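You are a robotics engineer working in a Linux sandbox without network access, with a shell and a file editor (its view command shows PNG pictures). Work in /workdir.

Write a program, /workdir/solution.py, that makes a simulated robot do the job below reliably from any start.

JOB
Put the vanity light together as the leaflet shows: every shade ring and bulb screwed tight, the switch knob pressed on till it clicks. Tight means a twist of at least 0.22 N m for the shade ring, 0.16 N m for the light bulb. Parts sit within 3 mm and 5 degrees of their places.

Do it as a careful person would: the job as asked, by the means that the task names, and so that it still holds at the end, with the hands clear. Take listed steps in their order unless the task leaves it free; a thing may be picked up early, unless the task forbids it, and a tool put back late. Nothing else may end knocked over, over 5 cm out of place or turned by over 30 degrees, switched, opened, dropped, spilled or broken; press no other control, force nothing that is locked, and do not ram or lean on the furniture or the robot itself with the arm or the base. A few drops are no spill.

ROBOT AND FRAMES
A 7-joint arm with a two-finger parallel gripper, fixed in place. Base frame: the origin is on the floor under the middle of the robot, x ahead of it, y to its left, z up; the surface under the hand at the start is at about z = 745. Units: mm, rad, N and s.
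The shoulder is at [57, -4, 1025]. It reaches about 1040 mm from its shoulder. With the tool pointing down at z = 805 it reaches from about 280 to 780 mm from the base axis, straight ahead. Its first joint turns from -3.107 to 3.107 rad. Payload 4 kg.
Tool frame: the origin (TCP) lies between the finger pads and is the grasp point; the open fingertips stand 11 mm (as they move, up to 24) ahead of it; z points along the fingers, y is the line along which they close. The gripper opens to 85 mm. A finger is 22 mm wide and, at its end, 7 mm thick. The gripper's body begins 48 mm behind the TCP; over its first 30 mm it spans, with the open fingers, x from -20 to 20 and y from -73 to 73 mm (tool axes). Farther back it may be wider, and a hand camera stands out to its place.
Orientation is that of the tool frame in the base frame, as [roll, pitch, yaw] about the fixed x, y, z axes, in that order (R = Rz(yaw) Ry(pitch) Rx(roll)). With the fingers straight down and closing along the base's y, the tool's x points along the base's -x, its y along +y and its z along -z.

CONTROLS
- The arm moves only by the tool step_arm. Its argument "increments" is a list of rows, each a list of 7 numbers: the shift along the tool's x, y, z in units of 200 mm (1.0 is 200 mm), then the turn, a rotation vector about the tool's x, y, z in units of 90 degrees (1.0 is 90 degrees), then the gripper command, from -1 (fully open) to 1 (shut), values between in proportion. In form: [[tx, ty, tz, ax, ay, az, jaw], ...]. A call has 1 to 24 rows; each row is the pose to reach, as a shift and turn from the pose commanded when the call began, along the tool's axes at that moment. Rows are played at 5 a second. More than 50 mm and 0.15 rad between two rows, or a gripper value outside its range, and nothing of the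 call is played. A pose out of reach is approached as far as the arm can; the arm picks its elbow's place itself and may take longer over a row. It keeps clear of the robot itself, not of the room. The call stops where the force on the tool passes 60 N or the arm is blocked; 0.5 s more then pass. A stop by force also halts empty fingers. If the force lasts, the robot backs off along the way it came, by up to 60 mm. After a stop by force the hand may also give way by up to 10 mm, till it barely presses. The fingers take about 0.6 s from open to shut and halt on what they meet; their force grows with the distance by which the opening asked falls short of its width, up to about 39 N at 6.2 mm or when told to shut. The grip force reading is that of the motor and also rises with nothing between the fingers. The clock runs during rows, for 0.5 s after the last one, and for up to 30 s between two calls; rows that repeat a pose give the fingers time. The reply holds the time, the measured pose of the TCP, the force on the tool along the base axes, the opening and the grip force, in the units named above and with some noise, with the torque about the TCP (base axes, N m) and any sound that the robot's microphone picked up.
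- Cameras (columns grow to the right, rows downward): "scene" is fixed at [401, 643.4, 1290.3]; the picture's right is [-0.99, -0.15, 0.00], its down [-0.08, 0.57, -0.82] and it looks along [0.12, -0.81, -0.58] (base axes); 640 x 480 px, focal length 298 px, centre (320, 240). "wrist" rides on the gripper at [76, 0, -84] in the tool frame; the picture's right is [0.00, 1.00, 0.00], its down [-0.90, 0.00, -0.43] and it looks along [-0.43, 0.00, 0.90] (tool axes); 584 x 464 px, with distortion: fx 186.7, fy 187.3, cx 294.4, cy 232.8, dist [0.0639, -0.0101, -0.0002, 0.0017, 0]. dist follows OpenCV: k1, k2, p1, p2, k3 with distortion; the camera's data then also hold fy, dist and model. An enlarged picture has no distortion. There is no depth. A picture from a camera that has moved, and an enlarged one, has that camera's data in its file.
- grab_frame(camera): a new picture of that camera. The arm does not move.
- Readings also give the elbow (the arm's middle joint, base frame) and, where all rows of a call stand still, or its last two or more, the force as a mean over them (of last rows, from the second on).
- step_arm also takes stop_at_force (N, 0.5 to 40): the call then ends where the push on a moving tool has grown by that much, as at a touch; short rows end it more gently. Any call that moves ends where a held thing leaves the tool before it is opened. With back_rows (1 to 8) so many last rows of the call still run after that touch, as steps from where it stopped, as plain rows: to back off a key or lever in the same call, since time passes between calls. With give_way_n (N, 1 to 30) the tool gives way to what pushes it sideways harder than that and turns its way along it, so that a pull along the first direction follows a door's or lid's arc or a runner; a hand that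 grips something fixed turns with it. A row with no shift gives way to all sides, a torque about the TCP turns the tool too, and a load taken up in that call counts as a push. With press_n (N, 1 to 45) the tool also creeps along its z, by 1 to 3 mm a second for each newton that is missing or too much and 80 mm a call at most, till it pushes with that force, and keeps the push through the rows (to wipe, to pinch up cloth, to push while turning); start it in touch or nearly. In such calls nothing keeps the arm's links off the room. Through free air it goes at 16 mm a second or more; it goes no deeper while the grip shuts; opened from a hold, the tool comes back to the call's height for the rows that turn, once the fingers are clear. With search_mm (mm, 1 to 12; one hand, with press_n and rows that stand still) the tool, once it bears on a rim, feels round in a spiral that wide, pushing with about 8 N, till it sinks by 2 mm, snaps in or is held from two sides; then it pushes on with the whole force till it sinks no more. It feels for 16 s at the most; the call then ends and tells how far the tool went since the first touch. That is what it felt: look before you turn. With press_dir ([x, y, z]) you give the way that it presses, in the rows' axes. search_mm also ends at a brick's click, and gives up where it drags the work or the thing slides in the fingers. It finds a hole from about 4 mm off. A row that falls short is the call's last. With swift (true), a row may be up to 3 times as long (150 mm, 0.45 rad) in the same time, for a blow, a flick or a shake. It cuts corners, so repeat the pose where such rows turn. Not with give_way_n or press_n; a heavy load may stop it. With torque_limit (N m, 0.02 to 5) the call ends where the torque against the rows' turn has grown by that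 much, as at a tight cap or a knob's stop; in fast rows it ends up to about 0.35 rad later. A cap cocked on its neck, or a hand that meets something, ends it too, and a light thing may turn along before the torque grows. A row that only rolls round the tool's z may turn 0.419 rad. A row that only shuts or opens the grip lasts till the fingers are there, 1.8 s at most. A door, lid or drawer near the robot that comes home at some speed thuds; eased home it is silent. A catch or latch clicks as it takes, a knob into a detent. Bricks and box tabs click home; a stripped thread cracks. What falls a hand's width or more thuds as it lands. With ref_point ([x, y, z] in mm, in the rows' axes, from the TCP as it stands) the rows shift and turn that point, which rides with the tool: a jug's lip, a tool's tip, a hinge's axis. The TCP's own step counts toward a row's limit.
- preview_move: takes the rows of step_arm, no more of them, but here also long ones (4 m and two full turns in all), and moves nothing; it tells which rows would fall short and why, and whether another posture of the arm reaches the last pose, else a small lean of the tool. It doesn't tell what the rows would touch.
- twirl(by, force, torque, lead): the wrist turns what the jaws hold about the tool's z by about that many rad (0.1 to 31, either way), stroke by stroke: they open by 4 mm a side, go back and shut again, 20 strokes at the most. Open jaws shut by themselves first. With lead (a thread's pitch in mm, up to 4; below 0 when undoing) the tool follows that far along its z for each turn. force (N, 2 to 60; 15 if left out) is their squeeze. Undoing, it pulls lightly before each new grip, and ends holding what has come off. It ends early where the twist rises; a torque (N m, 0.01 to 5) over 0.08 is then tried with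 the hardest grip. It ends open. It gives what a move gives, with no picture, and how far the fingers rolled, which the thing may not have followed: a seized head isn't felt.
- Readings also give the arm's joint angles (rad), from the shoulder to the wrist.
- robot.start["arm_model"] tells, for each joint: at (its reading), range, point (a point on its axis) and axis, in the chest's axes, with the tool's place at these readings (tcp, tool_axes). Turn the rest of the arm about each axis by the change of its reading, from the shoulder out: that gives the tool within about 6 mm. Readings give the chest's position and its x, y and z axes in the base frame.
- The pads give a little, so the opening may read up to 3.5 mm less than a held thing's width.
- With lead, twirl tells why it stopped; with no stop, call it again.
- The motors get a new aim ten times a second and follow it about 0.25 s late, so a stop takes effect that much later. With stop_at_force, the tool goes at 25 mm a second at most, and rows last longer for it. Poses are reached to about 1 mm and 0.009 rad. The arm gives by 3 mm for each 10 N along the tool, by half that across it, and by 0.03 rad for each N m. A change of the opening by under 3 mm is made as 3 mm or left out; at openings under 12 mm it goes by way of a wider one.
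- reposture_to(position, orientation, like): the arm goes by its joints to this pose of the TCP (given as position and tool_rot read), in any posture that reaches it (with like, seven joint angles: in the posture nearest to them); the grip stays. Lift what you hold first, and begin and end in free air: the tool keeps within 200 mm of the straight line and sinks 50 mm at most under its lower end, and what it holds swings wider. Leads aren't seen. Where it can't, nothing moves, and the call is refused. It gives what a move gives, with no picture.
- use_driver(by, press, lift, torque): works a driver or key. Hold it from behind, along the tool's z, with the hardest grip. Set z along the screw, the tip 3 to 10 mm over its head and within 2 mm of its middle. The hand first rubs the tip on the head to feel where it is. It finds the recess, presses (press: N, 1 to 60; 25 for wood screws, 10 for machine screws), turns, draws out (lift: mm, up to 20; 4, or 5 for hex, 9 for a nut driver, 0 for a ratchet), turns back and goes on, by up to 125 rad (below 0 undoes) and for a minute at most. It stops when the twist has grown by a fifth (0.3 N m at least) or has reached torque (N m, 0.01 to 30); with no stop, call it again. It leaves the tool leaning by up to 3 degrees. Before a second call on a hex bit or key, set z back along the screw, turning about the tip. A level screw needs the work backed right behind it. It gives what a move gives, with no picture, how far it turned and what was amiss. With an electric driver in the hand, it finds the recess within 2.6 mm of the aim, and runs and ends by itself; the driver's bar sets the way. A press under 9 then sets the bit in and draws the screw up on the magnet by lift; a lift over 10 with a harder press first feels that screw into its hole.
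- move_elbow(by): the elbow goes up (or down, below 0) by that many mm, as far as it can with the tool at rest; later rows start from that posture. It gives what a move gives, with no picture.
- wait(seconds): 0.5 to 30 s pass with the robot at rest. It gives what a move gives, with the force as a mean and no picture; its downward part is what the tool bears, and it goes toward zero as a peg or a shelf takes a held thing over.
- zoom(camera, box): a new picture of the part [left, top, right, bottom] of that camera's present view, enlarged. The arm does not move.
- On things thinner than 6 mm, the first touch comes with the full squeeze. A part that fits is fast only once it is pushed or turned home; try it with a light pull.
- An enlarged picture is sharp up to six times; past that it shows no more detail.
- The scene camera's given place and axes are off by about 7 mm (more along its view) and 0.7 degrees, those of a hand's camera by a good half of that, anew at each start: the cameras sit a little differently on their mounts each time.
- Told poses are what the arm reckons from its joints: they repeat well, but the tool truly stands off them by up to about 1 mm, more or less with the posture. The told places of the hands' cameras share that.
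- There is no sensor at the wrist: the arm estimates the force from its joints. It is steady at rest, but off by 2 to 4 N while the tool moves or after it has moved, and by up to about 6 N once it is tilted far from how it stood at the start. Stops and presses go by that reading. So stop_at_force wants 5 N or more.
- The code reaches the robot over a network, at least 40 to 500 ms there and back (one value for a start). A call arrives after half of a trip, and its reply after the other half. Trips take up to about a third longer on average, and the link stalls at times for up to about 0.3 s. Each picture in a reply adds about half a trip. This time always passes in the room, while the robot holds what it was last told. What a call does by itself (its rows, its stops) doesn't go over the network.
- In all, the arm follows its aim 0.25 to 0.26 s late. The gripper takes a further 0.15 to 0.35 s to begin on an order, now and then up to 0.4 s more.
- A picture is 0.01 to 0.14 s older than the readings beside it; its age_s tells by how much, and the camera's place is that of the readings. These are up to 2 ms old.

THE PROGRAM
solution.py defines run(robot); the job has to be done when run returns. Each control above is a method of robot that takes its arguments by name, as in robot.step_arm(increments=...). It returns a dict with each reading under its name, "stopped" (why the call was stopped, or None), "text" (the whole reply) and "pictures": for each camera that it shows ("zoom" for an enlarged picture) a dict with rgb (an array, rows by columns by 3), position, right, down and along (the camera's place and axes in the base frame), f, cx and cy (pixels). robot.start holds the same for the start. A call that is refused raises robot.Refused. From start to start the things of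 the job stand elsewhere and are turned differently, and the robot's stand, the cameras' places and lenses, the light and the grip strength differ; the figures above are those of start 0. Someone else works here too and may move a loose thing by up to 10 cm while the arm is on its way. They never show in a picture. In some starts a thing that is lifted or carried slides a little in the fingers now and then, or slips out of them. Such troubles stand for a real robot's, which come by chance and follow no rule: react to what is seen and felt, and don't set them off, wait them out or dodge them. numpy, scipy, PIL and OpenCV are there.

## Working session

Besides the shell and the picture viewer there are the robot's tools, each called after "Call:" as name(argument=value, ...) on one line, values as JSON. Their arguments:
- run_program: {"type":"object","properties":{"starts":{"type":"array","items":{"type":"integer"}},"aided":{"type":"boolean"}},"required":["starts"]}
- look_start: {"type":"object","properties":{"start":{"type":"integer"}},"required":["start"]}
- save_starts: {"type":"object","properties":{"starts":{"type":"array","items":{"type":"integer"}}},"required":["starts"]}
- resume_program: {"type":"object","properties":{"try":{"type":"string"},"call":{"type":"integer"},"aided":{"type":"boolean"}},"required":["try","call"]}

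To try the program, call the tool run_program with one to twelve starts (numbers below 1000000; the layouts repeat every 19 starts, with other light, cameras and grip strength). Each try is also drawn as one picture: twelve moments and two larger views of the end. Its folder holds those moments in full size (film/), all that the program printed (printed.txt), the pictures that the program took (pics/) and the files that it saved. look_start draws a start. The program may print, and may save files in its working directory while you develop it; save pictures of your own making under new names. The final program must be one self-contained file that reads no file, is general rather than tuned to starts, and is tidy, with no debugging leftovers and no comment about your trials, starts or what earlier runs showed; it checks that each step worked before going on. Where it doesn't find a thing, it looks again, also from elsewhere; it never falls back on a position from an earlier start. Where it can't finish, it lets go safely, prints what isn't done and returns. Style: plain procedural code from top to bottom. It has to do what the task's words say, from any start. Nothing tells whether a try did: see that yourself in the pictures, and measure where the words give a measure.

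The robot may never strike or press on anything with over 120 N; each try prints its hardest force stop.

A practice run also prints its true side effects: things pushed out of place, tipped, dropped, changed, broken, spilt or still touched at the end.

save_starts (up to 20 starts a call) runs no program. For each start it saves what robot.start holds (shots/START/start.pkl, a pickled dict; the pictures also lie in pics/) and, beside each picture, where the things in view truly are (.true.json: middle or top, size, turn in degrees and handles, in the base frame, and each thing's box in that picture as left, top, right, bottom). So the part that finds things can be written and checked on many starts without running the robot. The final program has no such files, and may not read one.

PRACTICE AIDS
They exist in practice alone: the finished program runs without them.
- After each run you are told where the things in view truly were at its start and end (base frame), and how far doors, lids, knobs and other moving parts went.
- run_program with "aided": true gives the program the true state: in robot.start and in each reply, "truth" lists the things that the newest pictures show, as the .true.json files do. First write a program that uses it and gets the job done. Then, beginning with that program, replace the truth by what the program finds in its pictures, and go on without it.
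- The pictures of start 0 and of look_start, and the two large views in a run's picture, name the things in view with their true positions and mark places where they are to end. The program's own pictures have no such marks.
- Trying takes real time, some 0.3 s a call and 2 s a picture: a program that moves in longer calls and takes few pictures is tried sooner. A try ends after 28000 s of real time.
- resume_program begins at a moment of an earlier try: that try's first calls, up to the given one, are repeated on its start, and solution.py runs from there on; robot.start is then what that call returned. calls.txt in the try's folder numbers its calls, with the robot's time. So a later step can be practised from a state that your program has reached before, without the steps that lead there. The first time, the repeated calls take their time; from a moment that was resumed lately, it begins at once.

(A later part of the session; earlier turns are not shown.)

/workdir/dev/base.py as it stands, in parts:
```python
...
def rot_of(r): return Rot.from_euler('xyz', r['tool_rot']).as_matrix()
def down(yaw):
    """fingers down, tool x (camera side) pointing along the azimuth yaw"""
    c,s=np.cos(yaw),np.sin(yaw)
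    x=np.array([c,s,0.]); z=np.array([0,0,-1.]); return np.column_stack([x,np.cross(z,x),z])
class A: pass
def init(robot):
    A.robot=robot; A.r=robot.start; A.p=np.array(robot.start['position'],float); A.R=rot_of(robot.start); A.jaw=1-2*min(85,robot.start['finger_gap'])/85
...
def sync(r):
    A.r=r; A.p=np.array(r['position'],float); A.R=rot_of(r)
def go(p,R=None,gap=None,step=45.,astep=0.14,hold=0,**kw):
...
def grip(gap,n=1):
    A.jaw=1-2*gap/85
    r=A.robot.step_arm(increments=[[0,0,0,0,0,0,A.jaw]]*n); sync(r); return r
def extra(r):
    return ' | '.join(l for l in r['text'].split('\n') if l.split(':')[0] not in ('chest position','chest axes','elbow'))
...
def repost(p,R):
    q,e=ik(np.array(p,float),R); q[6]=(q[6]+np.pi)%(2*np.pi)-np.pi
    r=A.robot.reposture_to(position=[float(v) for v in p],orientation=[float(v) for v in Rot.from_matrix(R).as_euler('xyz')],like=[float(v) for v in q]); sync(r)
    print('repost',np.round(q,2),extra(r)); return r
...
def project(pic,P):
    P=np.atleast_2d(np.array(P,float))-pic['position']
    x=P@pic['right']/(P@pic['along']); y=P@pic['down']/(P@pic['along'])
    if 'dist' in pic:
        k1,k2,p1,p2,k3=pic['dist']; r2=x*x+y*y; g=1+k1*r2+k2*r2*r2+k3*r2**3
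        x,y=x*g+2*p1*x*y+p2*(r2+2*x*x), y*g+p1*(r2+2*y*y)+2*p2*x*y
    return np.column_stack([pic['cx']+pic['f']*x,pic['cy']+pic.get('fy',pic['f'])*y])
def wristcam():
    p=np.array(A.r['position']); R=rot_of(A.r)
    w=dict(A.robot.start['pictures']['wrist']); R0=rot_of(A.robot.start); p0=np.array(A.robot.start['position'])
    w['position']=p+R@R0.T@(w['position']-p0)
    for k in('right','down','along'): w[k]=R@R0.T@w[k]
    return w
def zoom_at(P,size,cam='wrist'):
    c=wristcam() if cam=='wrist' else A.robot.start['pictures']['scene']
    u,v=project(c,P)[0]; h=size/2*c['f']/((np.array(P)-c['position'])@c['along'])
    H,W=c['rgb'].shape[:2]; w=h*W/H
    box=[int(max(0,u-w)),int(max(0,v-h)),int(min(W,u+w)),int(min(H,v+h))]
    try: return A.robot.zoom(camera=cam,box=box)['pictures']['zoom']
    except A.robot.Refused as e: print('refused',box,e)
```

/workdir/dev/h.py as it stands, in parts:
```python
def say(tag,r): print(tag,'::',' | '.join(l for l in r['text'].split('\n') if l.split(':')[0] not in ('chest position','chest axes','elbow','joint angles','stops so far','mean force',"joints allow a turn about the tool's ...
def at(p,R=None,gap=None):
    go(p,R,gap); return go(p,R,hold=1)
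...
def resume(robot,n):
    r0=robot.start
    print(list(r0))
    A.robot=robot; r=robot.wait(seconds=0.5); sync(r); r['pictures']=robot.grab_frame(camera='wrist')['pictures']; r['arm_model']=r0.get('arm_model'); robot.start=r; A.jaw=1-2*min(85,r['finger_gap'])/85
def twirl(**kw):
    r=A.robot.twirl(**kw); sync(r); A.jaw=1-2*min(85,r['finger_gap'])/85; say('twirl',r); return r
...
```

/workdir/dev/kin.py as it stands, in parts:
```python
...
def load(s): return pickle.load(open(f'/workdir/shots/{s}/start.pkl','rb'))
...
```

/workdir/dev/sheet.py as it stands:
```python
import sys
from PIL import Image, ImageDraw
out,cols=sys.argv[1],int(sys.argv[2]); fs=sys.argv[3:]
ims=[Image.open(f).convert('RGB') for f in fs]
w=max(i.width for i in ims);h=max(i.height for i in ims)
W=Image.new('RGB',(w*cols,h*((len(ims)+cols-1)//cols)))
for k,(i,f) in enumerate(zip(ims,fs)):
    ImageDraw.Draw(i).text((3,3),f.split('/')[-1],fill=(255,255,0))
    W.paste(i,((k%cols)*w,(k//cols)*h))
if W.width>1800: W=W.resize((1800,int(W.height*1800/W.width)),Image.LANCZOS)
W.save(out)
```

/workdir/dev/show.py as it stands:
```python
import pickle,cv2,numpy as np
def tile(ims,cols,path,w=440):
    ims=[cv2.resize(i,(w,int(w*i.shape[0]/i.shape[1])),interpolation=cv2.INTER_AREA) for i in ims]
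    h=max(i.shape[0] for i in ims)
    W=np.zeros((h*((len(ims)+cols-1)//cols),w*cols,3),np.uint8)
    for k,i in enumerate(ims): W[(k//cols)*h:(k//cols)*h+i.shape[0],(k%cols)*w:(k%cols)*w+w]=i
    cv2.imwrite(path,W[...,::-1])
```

Call:
resume_program(try="010_start2", call=74, aided=true)

```text
start 2: the program ran to its end; ended at 325 s after 41 calls; force stops 0; side effects: none; picture: runs/013_start2/film.png
truly, at the start (base frame, mm): lamp bar middle [649.0, 172.0, 781.0], turned -91.0 degrees; glass shade middle [620.0, 589.0, 775.0], turned -83.0 degrees; glass shade middle [432.0, 493.0, 775.0], turned 101.0 degrees; glass shade middle [453.0, -214.0, 775.0], turned -88.0 degrees; shade ring middle [476.0, 331.0, 760.0], turned -94.0 degrees; light bulb middle [541.0, 131.0, 765.0], turned 28.0 degrees; shade ring middle [386.0, -29.0, 760.0], turned -23.0 degrees; light bulb middle [646.0, -199.0, 765.0], turned 12.0 degrees; shade ring middle [450.0, 251.0, 760.0], turned 20.0 degrees; light bulb middle [460.0, -35.0, 790.0], turned -90.0 degrees; switch knob middle [568.0, -179.0, 756.0], turned -159.0 degrees; bulb holder middle [460.0, 40.0, 756.0], turned -90.0 degrees; leaflet middle [891.0, 83.0, 878.0], turned -93.0 degrees
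truly, at the end (base frame, mm): lamp bar middle [649.0, 172.0, 781.0], turned -91.0 degrees; glass shade middle [620.0, 589.0, 775.0], turned -83.0 degrees; glass shade middle [432.0, 493.0, 775.0], turned 101.0 degrees; glass shade middle [645.0, 11.0, 809.0], turned -91.0 degrees; shade ring middle [476.0, 331.0, 760.0], turned -94.0 degrees; light bulb middle [541.0, 131.0, 765.0], turned 28.0 degrees; shade ring middle [646.0, 12.0, 797.0], turned -32.0 degrees; light bulb middle [646.0, -199.0, 765.0], turned 12.0 degrees; shade ring middle [450.0, 251.0, 760.0], turned 20.0 degrees; light bulb middle [646.0, 12.0, 835.0], turned -90.0 degrees; switch knob middle [644.0, -80.0, 783.0], turned -154.0 degrees; bulb holder middle [460.0, 40.0, 756.0], turned -90.0 degrees; leaflet middle [891.0, 83.0, 878.0], turned -93.0 degrees
90.0, 0)]
twirl :: time_s: 226.3 | position: [645.7, 11.9, 862.8] | tool_rot: [3.138, 0.005, -1.358] | force: [1.1, 0.0, -1.0] | torque: [0.15, 0.3, -0.1] | finger_gap: 66.8 | finger_force: 0.1 | fingers rolled: 4.503 | strokes: 3
[([541.0, 131.0, 765.0], 28.0, 79), ([646.0, -199.0, 765.0], 12.0, 79), ([646.0, 12.0, 843.0], 12.0, 0)]
twirl :: time_s: 247.5 | position: [645.4, 12.1, 860.6] | tool_rot: [-3.138, 0.002, -2.718] | force: [0.8, 0.9, 0.0] | torque: [-0.04, 0.24, -0.02] | finger_gap: 67.1 | finger_force: 0.1 | fingers rolled: 4.503 | strokes: 3
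[([541.0, 131.0, 765.0], 28.0, 79), ([646.0, -199.0, 765.0], 12.0, 79), ([646.0, 12.0, 841.0], 115.0, 0)]
twirl :: time_s: 278.7 | position: [645.5, 12.1, 859.9] | tool_rot: [-3.136, -0.002, -0.942] | force: [1.6, 0.0, 0.7] | torque: [0.12, 0.31, -0.05] | finger_gap: 67.1 | finger_force: 0.1 | fingers rolled: 4.503 | strokes: 3
[([541.0, 131.0, 765.0], 28.0, 79), ([646.0, -199.0, 765.0], 12.0, 79), ([646.0, 12.0, 838.0], -143.0, 0)]
twirl :: time_s: 299.9 | position: [645.3, 11.9, 858.5] | tool_rot: [-3.124, 0.005, -2.307] | force: [-0.3, 0.4, -0.2] | torque: [0.04, 0.04, -0.05] | finger_gap: 67.1 | finger_force: 0.0 | fingers rolled: 4.503 | strokes: 3
[([541.0, 131.0, 765.0], 28.0, 79), ([646.0, -199.0, 765.0], 12.0, 79), ([646.0, 12.0, 835.0], -41.0, 0)]
twirl :: time_s: 315.2 | position: [645.5, 12.0, 858.4] | tool_rot: [-3.114, 0.007, -2.1] | force: [-0.1, 0.9, -1.5] | torque: [-0.13, 0.11, -0.02] | finger_gap: 67.1 | finger_force: 0.0 | fingers rolled: 0.541 | strokes: 2 | stopped: the twist at the wrist rose to the torque asked for
[([541.0, 131.0, 765.0], 28.0, 79), ([646.0, -199.0, 765.0], 12.0, 79), ([646.0, 12.0, 835.0], -89.0, 0)]
grip :: time_s: 317.3 | position: [645.3, 12.0, 858.6] | tool_rot: [-3.114, 0.005, -2.1] | force: [0.1, 1.1, -1.4] | torque: [-0.16, 0.14, -0.03] | finger_gap: 46.4 | finger_force: 39.4
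on yaw -2.119 q7 -1.862 z 858.6 tz 0.26 F [0.1, 0.0, -0.8]  
on yaw -2.126 q7 -1.871 z 858.6 tz 0.91 F [-0.1, -0.7, -0.9]  
on yaw -2.161 q7 -1.902 z 858.6 tz 0.91 F [0.3, 1.2, -1.2]  
on yaw -2.194 q7 -1.927 z 858.2 tz 0.93 F [1.6, 1.9, -0.9]  
on yaw -2.22 q7 -1.95 z 858.2 tz 0.79 F [-0.5, 0.5, -0.1]  
on yaw -2.255 q7 -1.981 z 858.2 tz 0.69 F [-0.6, 0.5, 0.5]  
on yaw -2.281 q7 -2.002 z 858.2 tz 0.69 F [0.0, -0.8, 0.6]  
on yaw -2.316 q7 -2.039 z 858.2 tz 0.7 F [1.0, 0.2, 0.2]  
[([541.0, 131.0, 765.0], 28.0, 79), ([646.0, -199.0, 765.0], 12.0, 79), ([646.0, 12.0, 835.0], -90.0, 0)]
```

```bash
cd /workdir; head -12 runs/013_start2/printed.txt | cut -c1-270; python3 dev/sheet.py v/a.png 4 $(ls runs/013_start2/pics/*zoom.png | tail -4)
```

```text
['stopped', 'text', 'time_s', 'position', 'tool_rot', 'force', 'torque', 'finger_gap', 'finger_force', 'joint angles', 'elbow', 'chest position', 'chest axes', 'stops so far', '3.72 times; it has an f, cx and cy of its own', 'truth', 'pictures', 'arm_model']
at :: time_s: 193.4 | position: [457.3, -34.7, 808.9] | tool_rot: [-3.142, 0.0, 0.0] | force: [0.7, 0.3, 0.4] | torque: [0.12, 0.25, -0.11] | finger_gap: 70.4 | finger_force: 0.0
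grip :: time_s: 195.0 | position: [457.5, -34.7, 809.1] | tool_rot: [-3.142, 0.0, 0.002] | force: [-0.1, 0.2, 3.1] | torque: [0.17, 0.26, -0.13] | finger_gap: 46.4 | finger_force: 18.6
over :: time_s: 201.2 | position: [643.4, 11.7, 879.4] | tool_rot: [-3.142, 0.0, 0.0] | force: [0.5, -0.2, 1.4] | torque: [0.1, 0.09, -0.07] | finger_gap: 46.4 | finger_force: 18.8
STOP stopped in row 9: the force on the tool changed by as much as was asked; the commanded pose now lies on the row's line, as far along as the tool got
touch :: time_s: 203.6 | position: [643.2, 11.8, 864.1] | tool_rot: [-3.142, 0.0, 0.002] | force: [-0.4, 1.0, 1.0] | torque: [0.02, 0.08, 0.04] | finger_gap: 46.4 | finger_force: 18.8 | stopped in row 9: the force on the tool changed by as much as was asked; the command
[([541.0, 131.0, 765.0], 28.0, 79), ([646.0, -199.0, 765.0], 12.0, 79), ([646.0, 12.0, 846.0], -90.0, 0)]
press :: time_s: 205.2 | position: [643.2, 11.8, 864.1] | tool_rot: [-3.142, -0.002, 0.002] | force: [-1.8, 1.0, 5.5] | torque: [0.01, 0.1, 0.03] | finger_gap: 46.4 | finger_force: 18.5
[([541.0, 131.0, 765.0], 28.0, 79), ([646.0, -199.0, 765.0], 12.0, 79), ([646.0, 12.0, 846.0], -90.0, 0)]
twirl :: time_s: 226.3 | position: [645.7, 11.9, 862.8] | tool_rot: [3.138, 0.005, -1.358] | force: [1.1, 0.0, -1.0] | torque: [0.15, 0.3, -0.1] | finger_gap: 66.8 | finger_force: 0.1 | fingers rolled: 4.503 | strokes: 3
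[([541.0, 131.0, 765.0], 28.0, 79), ([646.0, -199.0, 765.0], 12.0, 79), ([646.0, 12.0, 843.0], 12.0, 0)]
twirl :: time_s: 247.5 | position: [645.4, 12.1, 860.6] | tool_rot: [-3.138, 0.002, -2.718] | force: [0.8, 0.9, 0.0] | torque: [-0.04, 0.24, -0.02] | finger_gap: 67.1 | finger_force: 0.1 | fingers rolled: 4.503 | strokes: 3
```

View /workdir/v/a.png

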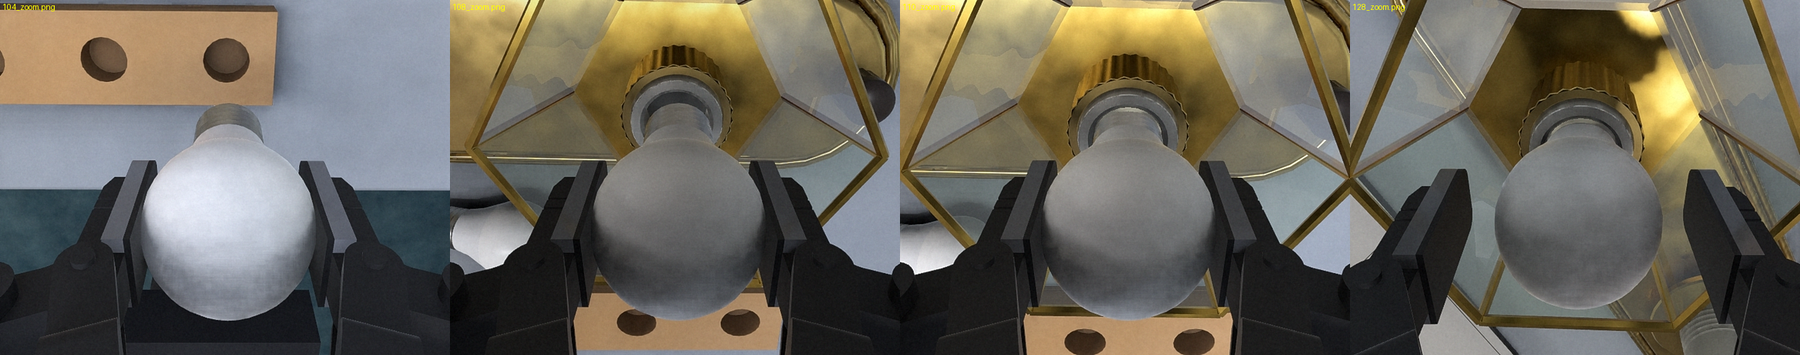

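```bash
cd /workdir
cat > dev/e1.py <<'E'
def truth2(name):
    r=A.robot.grab_frame(camera='wrist'); print([(t['centre'],t['yaw'],t['tilt']) for t in r.get('truth',[]) if t['name']==name])
def run(robot):
    resume(robot,2)
    go(A.p+[0,0,110],down(0),70)
    r=robot.move_elbow(by=200); sync(r); print(extra(r))
    ax=np.array([0.01,-np.cos(.192),np.sin(.192)]); g=np.array([644.3,-199.9,765.1])+18*ax+D
    z=np.array([0,np.sin(.7),-np.cos(.7)]); y=np.array([1.,0,0]); x=np.cross(y,z)
    print('x',x)
    R=np.column_stack([x,y,z])
    if x[2]<0: R=R@np.diag([-1,-1,1])
    p=g-z*6
    go([620,-250,900],R,68); at(p-z*60,R); r=at(p,R); print(extra(r)); robot.grab_frame(camera='wrist'); say('grip',grip(0))
    go(p+[0,0,150]); zoom_at(A.p+A.R[:,2]*25,130); truth2('light bulb')
    ain=R.T@ax
    Q=Rot.align_vectors([[0,0,1.]],[ax])[0].as_matrix(); R=Q@R
    s0=np.array([643.9,10.9,817+59.5])+D
    r=go(s0+[0,0,40]-R[:,2]*6,R); print(extra(r)); at(s0+[0,0,4]-R[:,2]*6,R); zoom_at(A.p+A.R[:,2]*25,130); truth2('light bulb')
    say('touch',go(A.p+[0,0,-30],step=3,stop_at_force=8)); truth2('light bulb')
    grip(65); truth2('light bulb'); go(A.p-A.R[:,2]*60); robot.wait(seconds=3); truth2('light bulb')
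    go([644,11,930],down(0)); zoom_at([644,11,860],130)
    at(np.array([643.9,10.9,864])+D,down(0))
    twirl(by=25,force=20,torque=0.35,lead=3.6); truth2('light bulb'); go(A.p+[0,0,80])
E
cat dev/base.py dev/h.py dev/e1.py > solution.py
```

```text
(no output)
```

Call:
resume_program(try="010_start2", call=74, aided=true)

```text
start 2: the program ran to its end; ended at 286 s after 33 calls; force stops 0; side effects: none; picture: runs/014_start2/film.png
truly, at the start (base frame, mm): lamp bar middle [649.0, 172.0, 781.0], turned -91.0 degrees; glass shade middle [620.0, 589.0, 775.0], turned -83.0 degrees; glass shade middle [432.0, 493.0, 775.0], turned 101.0 degrees; glass shade middle [453.0, -214.0, 775.0], turned -88.0 degrees; shade ring middle [476.0, 331.0, 760.0], turned -94.0 degrees; light bulb middle [541.0, 131.0, 765.0], turned 28.0 degrees; shade ring middle [386.0, -29.0, 760.0], turned -23.0 degrees; light bulb middle [646.0, -199.0, 765.0], turned 12.0 degrees; shade ring middle [450.0, 251.0, 760.0], turned 20.0 degrees; light bulb middle [460.0, -35.0, 790.0], turned -90.0 degrees; switch knob middle [568.0, -179.0, 756.0], turned -159.0 degrees; bulb holder middle [460.0, 40.0, 756.0], turned -90.0 degrees; leaflet middle [891.0, 83.0, 878.0], turned -93.0 degrees
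truly, at the end (base frame, mm): lamp bar middle [649.0, 172.0, 781.0], turned -91.0 degrees; glass shade middle [620.0, 589.0, 775.0], turned -83.0 degrees; glass shade middle [432.0, 493.0, 775.0], turned 101.0 degrees; glass shade middle [644.0, 11.0, 809.0], turned -91.0 degrees; shade ring middle [476.0, 331.0, 760.0], turned -94.0 degrees; light bulb middle [541.0, 131.0, 765.0], turned 28.0 degrees; shade ring middle [645.0, 12.0, 797.0], turned -32.0 degrees; light bulb middle [645.0, 12.0, 837.0], turned -128.0 degrees; shade ring middle [450.0, 251.0, 760.0], turned 20.0 degrees; light bulb middle [460.0, -35.0, 790.0], turned -90.0 degrees; switch knob middle [643.0, -80.0, 783.0], turned -154.0 degrees; bulb holder middle [460.0, 40.0, 756.0], turned -90.0 degrees; leaflet middle [891.0, 83.0, 878.0], turned -93.0 degrees
3, -1.1] | torque: [0.14, 0.3, -0.23] | finger_gap: 70.4 | finger_force: 0.1 | joint angles: [0.007, 0.747, -0.017, 1.127, 0.009, 1.267, -0.019] | out of reach, approached as far as the arm can: row 1 | stops so far: 1, the hardest at 60 N
x [-0.          0.76484219  0.64421769]
time_s: 199.1 | position: [645.7, -219.8, 772.5] | tool_rot: [3.134, -0.702, 1.574] | force: [0.2, -0.5, 2.5] | torque: [0.06, -0.02, -0.12] | finger_gap: 67.1 | finger_force: 0.1 | joint angles: [-0.775, 1.623, -1.635, 0.394, 0.986, 1.791, 1.883] | joints allow a turn about the tool's z of: [5.061, -1.222] | stops so far: 1, the hardest at 60 N
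grip :: time_s: 201.1 | position: [645.6, -219.9, 773.1] | tool_rot: [3.135, -0.702, 1.572] | force: [0.7, -0.9, 2.5] | torque: [0.12, -0.03, -0.08] | finger_gap: 46.4 | finger_force: 39.7
[([541.0, 131.0, 765.0], 28.0, 79), ([646.0, -200.0, 915.0], 13.0, 79), ([460.0, -35.0, 790.0], -90.0, 0)]
time_s: 205.6 | position: [644.4, 15.0, 921.7] | tool_rot: [3.129, 0.681, 1.572] | force: [0.3, 0.5, -2.4] | torque: [-0.04, 0.03, 0.0] | finger_gap: 46.4 | finger_force: 39.5 | joint angles: [-0.028, 1.101, -1.0, 1.059, 1.349, 1.862, 0.78] | joints allow a turn about the tool's z of: [4.014, -2.269] | stops so far: 1, the hardest at 60 N
[([541.0, 131.0, 765.0], 28.0, 79), ([645.0, 11.0, 861.0], 52.0, 2), ([460.0, -35.0, 790.0], -90.0, 0)]
STOP stopped in row 8: the force on the tool changed by as much as was asked; the commanded pose now lies on the row's line, as far along as the tool got
touch :: time_s: 209.8 | position: [644.9, 15.7, 868.8] | tool_rot: [3.14, 0.677, 1.58] | force: [-0.3, 2.1, -0.7] | torque: [-0.22, 0.04, 0.03] | finger_gap: 46.4 | finger_force: 39.5 | stopped in row 8: the force on the tool changed by as much as was asked; the commanded pose now lies on the row's line, as far along as the tool got
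[([541.0, 131.0, 765.0], 28.0, 79), ([645.0, 12.0, 846.0], 52.0, 0), ([460.0, -35.0, 790.0], -90.0, 0)]
[([541.0, 131.0, 765.0], 28.0, 79), ([645.0, 12.0, 846.0], 52.0, 0), ([460.0, -35.0, 790.0], -90.0, 0)]
[([541.0, 131.0, 765.0], 28.0, 79), ([645.0, 12.0, 846.0], 52.0, 0), ([460.0, -35.0, 790.0], -90.0, 0)]
twirl :: time_s: 284.9 | position: [644.4, 11.7, 857.3] | tool_rot: [3.136, -0.005, 3.138] | force: [0.1, 0.2, 0.8] | torque: [0.11, 0.14, -0.06] | finger_gap: 66.8 | finger_force: 0.1 | fingers rolled: 15.708 | strokes: 6
[([541.0, 131.0, 765.0], 28.0, 79), ([645.0, 12.0, 837.0], -128.0, 0), ([460.0, -35.0, 790.0], -90.0, 0)]
```

```bash
cd /workdir; head -9 runs/014_start2/printed.txt | cut -c1-350; python3 dev/sheet.py v/a.png 4 $(ls runs/014_start2/pics/*.png | tail -11)
```

```text
['stopped', 'text', 'time_s', 'position', 'tool_rot', 'force', 'torque', 'finger_gap', 'finger_force', 'joint angles', 'elbow', 'chest position', 'chest axes', 'stops so far', '3.72 times; it has an f, cx and cy of its own', 'truth', 'pictures', 'arm_model']
time_s: 187.9 | position: [645.6, 11.6, 929.7] | tool_rot: [-3.138, 0.0, 0.003] | force: [0.7, -0.3, -1.1] | torque: [0.14, 0.3, -0.23] | finger_gap: 70.4 | finger_force: 0.1 | joint angles: [0.007, 0.747, -0.017, 1.127, 0.009, 1.267, -0.019] | out of reach, approached as far as the arm can: row 1 | stops so far: 1, the hardest at 60 N
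x [-0.          0.76484219  0.64421769]
time_s: 199.1 | position: [645.7, -219.8, 772.5] | tool_rot: [3.134, -0.702, 1.574] | force: [0.2, -0.5, 2.5] | torque: [0.06, -0.02, -0.12] | finger_gap: 67.1 | finger_force: 0.1 | joint angles: [-0.775, 1.623, -1.635, 0.394, 0.986, 1.791, 1.883] | joints allow a turn about the tool's z of: [5.061, -1.222] | stops so far: 1, the hardest at 60 N
grip :: time_s: 201.1 | position: [645.6, -219.9, 773.1] | tool_rot: [3.135, -0.702, 1.572] | force: [0.7, -0.9, 2.5] | torque: [0.12, -0.03, -0.08] | finger_gap: 46.4 | finger_force: 39.7
[([541.0, 131.0, 765.0], 28.0, 79), ([646.0, -200.0, 915.0], 13.0, 79), ([460.0, -35.0, 790.0], -90.0, 0)]
time_s: 205.6 | position: [644.4, 15.0, 921.7] | tool_rot: [3.129, 0.681, 1.572] | force: [0.3, 0.5, -2.4] | torque: [-0.04, 0.03, 0.0] | finger_gap: 46.4 | finger_force: 39.5 | joint angles: [-0.028, 1.101, -1.0, 1.059, 1.349, 1.862, 0.78] | joints allow a turn about the tool's z of: [4.014, -2.269] | stops so far: 1, the hardest at 60 N
[([541.0, 131.0, 765.0], 28.0, 79), ([645.0, 11.0, 861.0], 52.0, 2), ([460.0, -35.0, 790.0], -90.0, 0)]
STOP stopped in row 8: the force on the tool changed by as much as was asked; the commanded pose now lies on the row's line, as far along as the tool got
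```

View /workdir/v/a.png

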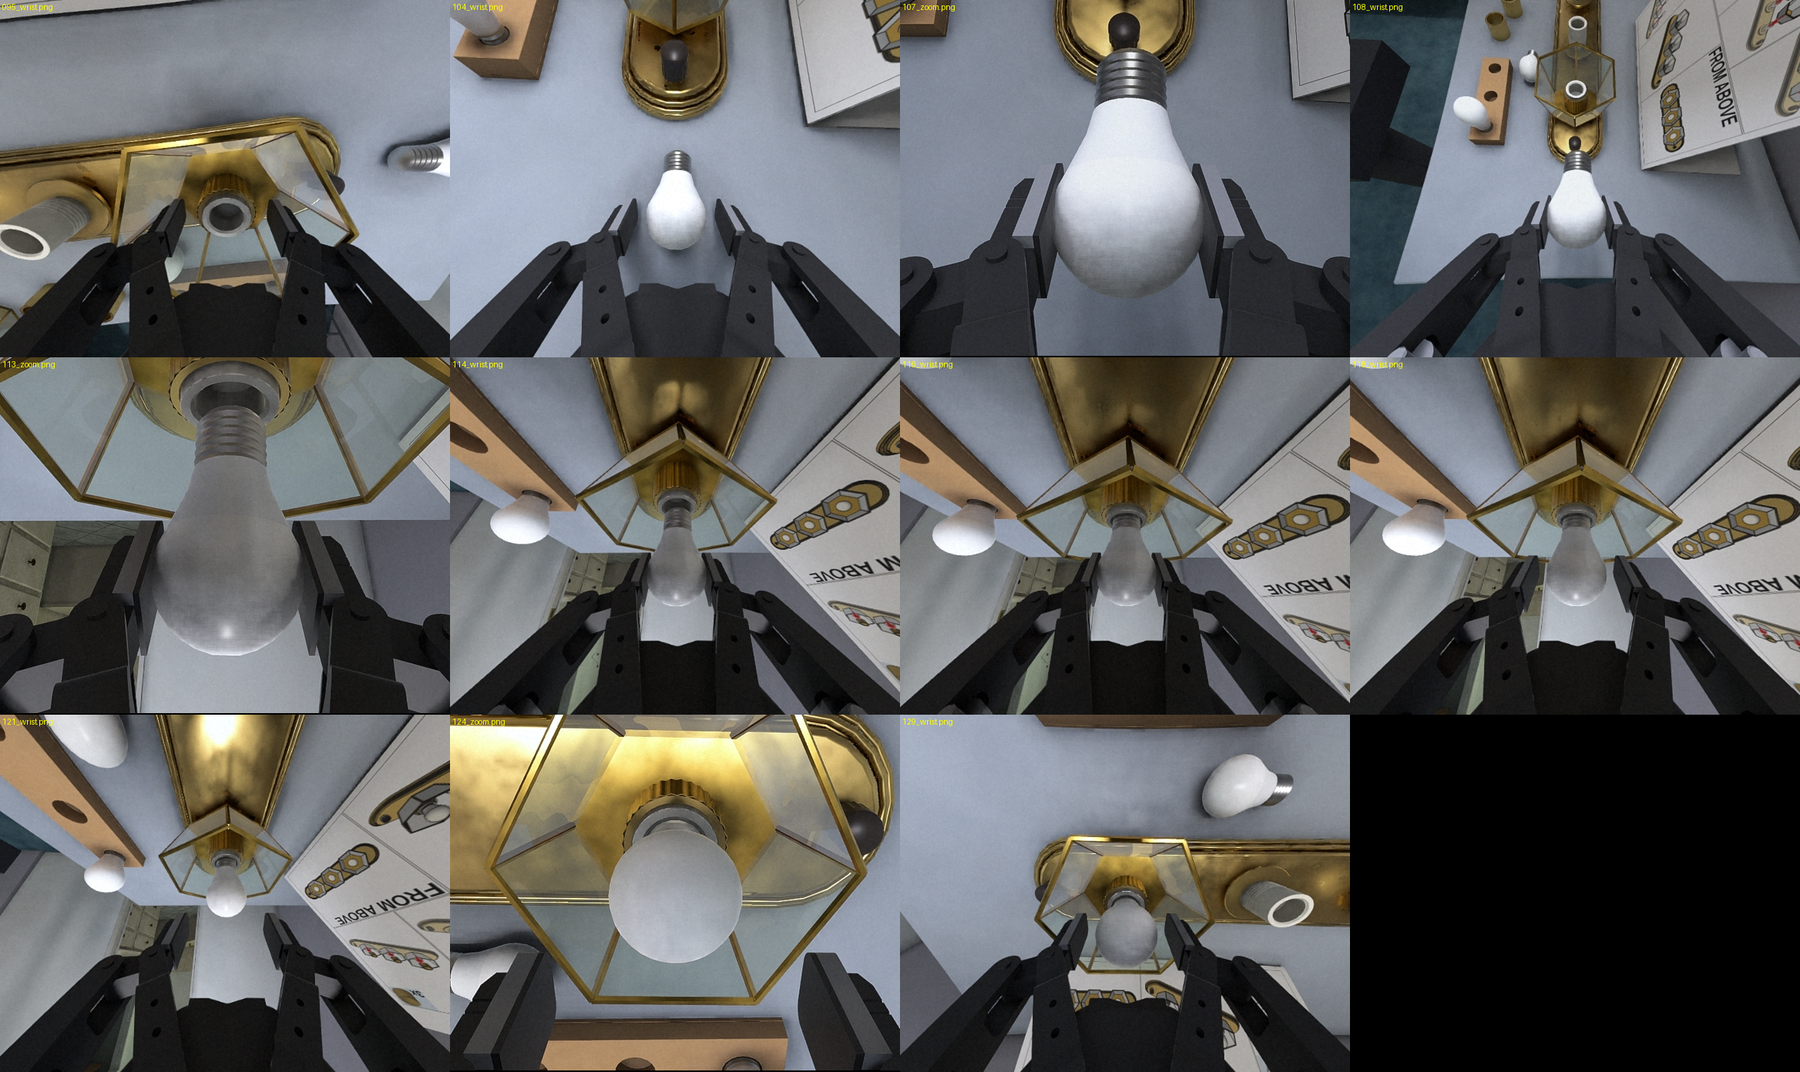

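```bash
cd /workdir
cat > dev/e1.py <<'E'
def run(robot):
    init(robot)
    T={}
    def note(r):
        for t in r.get('truth',[]): T[(t['name'],tuple(t['centre']))]=t
    note(robot.start)
    log={'survey':[],'calib':[],'close':[],'start':robot.start}
    def shot(box):
        r0=A.r; r=robot.zoom(camera='wrist',box=box); note(r); w=robot.wait(seconds=.5)
        return dict(r['pictures']['zoom'],p=A.p,R=A.R,p2=np.array(w['position']),R2=rot_of(w))
    def pose(az,rad,z,lean,tw=0):
        R=down(az)@Rot.from_rotvec([0,lean,0]).as_matrix()@Rot.from_rotvec([0,0,-tw]).as_matrix()
        return np.array([60+rad*np.cos(az),rad*np.sin(az),z]),R
    repost(*pose(np.radians(-50),380,1130,0))
    for az in (-50,-17,16,49,82):
        for rad,lean in ((380,0),(480,.52)):
            p,R=pose(np.radians(az),rad,1130,lean); r=go(p,R,hold=1)
            log['survey'].append(shot([146,20,438,252]))
    print(r['joint angles'])
    bar=[t for t in T.values() if t['name']=='lamp bar'][0]; a=np.radians(bar['yaw']); d=np.array([np.cos(a),np.sin(a),0]); c=np.r_[bar['centre'][:2],817.]
    def zbox(P,size):
        cm=wristcam(); u,v=project(cm,P)[0]; h=size/2*cm['f']/((np.array(P)-cm['position'])@cm['along']); w=h*584/464
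        return [int(max(0,u-w)),int(max(0,v-h)),int(min(584,u+w)),int(min(464,v+h))]
    s=c+160*d; az=np.arctan2(s[1],s[0]-60)
    go(*pose(az,450,1100,0))
    for tw,lean,h in ((0,0,100),(2.2,0,100),(0,.3,170),(-2.2,0,100)):
        R=down(az)@Rot.from_rotvec([0,lean,0]).as_matrix()@Rot.from_rotvec([0,0,-tw]).as_matrix()
        go(s-R@[20,0,h],R,hold=1); log['calib'].append(shot(zbox(s,70)))
    go(*pose(az,450,1050,0)); robot.move_elbow(by=200)
    for t in list(T.values()):
        if t['name'] in('leaflet','lamp bar','bulb holder'): continue
        P=np.array(t['centre']); az=np.arctan2(P[1],P[0]-60); rad=np.hypot(P[0]-60,P[1])
        if rad>1100: continue
        go(np.r_[A.p[:2],1040]); lean=np.clip((rad-600)/450,0,.8); p,R=pose(az,rad,770,lean); p=p-R[:,2]*150
        go(np.r_[p[:2],1040],R); go(p,R,hold=1)
        log['close'].append((t,shot(zbox(P,max(t['size'])*1.3+40))))
    log['truth']=list(T.values())
    pickle.dump(log,open('data.pkl','wb'))
    go(np.r_[A.p[:2],1040]); s=c-160*d; go(np.r_[s[:2]-[80,40],1000],down(.5)); go(np.r_[s[:2]-[40,20],920],down(.5))
    q=s+[0,0,40]
    r=robot.preview_move(increments=[[float(v) for v in A.R.T@(q+[0,0,dz]-A.p)/200]+[0,0,0,-1] for dz in (100,60,30,0,-30)]); print(q,{k:v for k,v in r.items() if k not in('truth','text')})
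E
cat dev/base.py dev/h.py dev/e1.py > solution.py
```

```text
(no output)
```

Call:
run_program(starts=[28], aided=true)

```text
start 28: the program ran to its end; ended at 140 s after 100 calls; force stops 0; side effects: none; picture: runs/015_start28/film.png
truly, at the start (base frame, mm): lamp bar middle [694.0, 207.0, 781.0], turned -87.0 degrees; glass shade middle [793.0, 663.0, 775.0], turned 145.0 degrees; glass shade middle [537.0, 661.0, 775.0], turned -141.0 degrees; glass shade middle [522.0, -169.0, 775.0], turned -180.0 degrees; shade ring middle [565.0, 469.0, 760.0], turned -158.0 degrees; light bulb middle [455.0, 462.0, 765.0], turned 15.0 degrees; shade ring middle [467.0, 323.0, 760.0], turned -86.0 degrees; light bulb middle [497.0, 233.0, 765.0], turned -99.0 degrees; shade ring middle [423.0, 108.0, 760.0], turned 4.0 degrees; light bulb middle [663.0, -153.0, 765.0], turned 139.0 degrees; switch knob middle [574.0, 14.0, 756.0], turned 100.0 degrees; bulb holder middle [510.0, 90.0, 756.0], turned -90.0 degrees
truly, at the end (base frame, mm): lamp bar middle [694.0, 207.0, 781.0], turned -87.0 degrees; glass shade middle [793.0, 663.0, 775.0], turned 145.0 degrees; glass shade middle [537.0, 661.0, 775.0], turned -141.0 degrees; glass shade middle [522.0, -169.0, 775.0], turned -180.0 degrees; shade ring middle [565.0, 469.0, 760.0], turned -158.0 degrees; light bulb middle [455.0, 462.0, 765.0], turned 15.0 degrees; shade ring middle [467.0, 323.0, 760.0], turned -86.0 degrees; light bulb middle [497.0, 233.0, 765.0], turned -99.0 degrees; shade ring middle [423.0, 108.0, 760.0], turned 4.0 degrees; light bulb middle [663.0, -153.0, 765.0], turned 139.0 degrees; switch knob middle [574.0, 14.0, 756.0], turned 100.0 degrees;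 bulb holder middle [510.0, 90.0, 756.0], turned -90.0 degrees; leaflet middle [953.0, 154.0, 878.0], turned -83.0 degrees
repost [-0.88  0.16  0.    1.42 -0.    1.57  0.  ] time_s: 7.0 | position: [304.0, -291.5, 1130.7] | tool_rot: [-3.138, -0.004, -0.871] | force: [1.4, 0.3, -0.8] | torque: [0.02, 0.3, -0.16] | finger_gap: 85.1 | finger_force: 0.1 | joint angles: [-0.846, 0.154, 0.04, 1.419, -0.01, 1.567, 0.016]
[0.419, 0.133, -1.122, 1.655, 0.194, 0.916, -0.159]
[685.626247   366.78072556 857.        ] {'stopped': None, 'would fall short': 'row 1, 2, 3 (row 1: joint 4 at its end (1 is at the shoulder); short by 30.0 mm and 0.0 rad; another posture of the arm reaches the last pose)', 'pictures': {}}
```

```bash
cd /workdir; python3 - <<'E'
import sys; sys.path.insert(0,'dev')
from show import *
from scipy.spatial.transform import Rotation as Rot
np.set_printoptions(precision=2,suppress=True)
L=pickle.load(open('runs/015_start28/data.pkl','rb'))
ps=L['survey']+L['calib']+[c[1] for c in L['close']]
for p in ps[::3]: print(p['p2']-p['p'],1000*Rot.from_matrix(p['R2']@p['R'].T).as_rotvec(),(p['position']-p['p'])@p['R'],1000*(p['along']@p['R']),1000*(p['right']@p['R'])[[0,2]])
tile([p['rgb'] for p in ps],6,'v/a.png',300)
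E
```

```text
[0.  0.  0.2] [-0.77 -0.64 -0.  ] [ 76.02   0.48 -85.23] [-430.49   -0.31  902.5 ] [0.68 0.59]
[0.  0.2 0.1] [-1.41 -1.66  1.5 ] [ 76.43  -0.39 -86.04] [-429.24   -0.    903.15] [1.15 0.56]
[0.1 0.1 0. ] [-6.82  5.87 -2.  ] [ 76.56  -0.65 -85.02] [-430.32   -1.01  902.76] [-1.56  0.38]
[ 0.   0.  -0.1] [0. 0. 0.] [ 77.53  -1.05 -84.92] [-430.85   -0.77  902.46] [1.09 1.4 ]
[ 0.2 -0.1  0. ] [0. 0. 0.] [ 76.32  -0.42 -85.51] [-430.78    0.36  902.45] [-0.36 -0.46]
[0. 0. 0.] [ 0.  0. -2.] [ 77.08  -0.81 -85.17] [-430.92    0.7   902.35] [-0.44 -1.  ]
[-0.1  0.1  0.2] [0. 0. 0.] [ 76.43  -1.02 -85.51] [-430.1    -0.02  902.77] [0.73 0.32]
[-0.1  0.  -0.1] [ 0.28 -0.96  0.  ] [ 76.21  -0.65 -84.99] [-429.86    0.01  902.87] [0.49 0.19]
```

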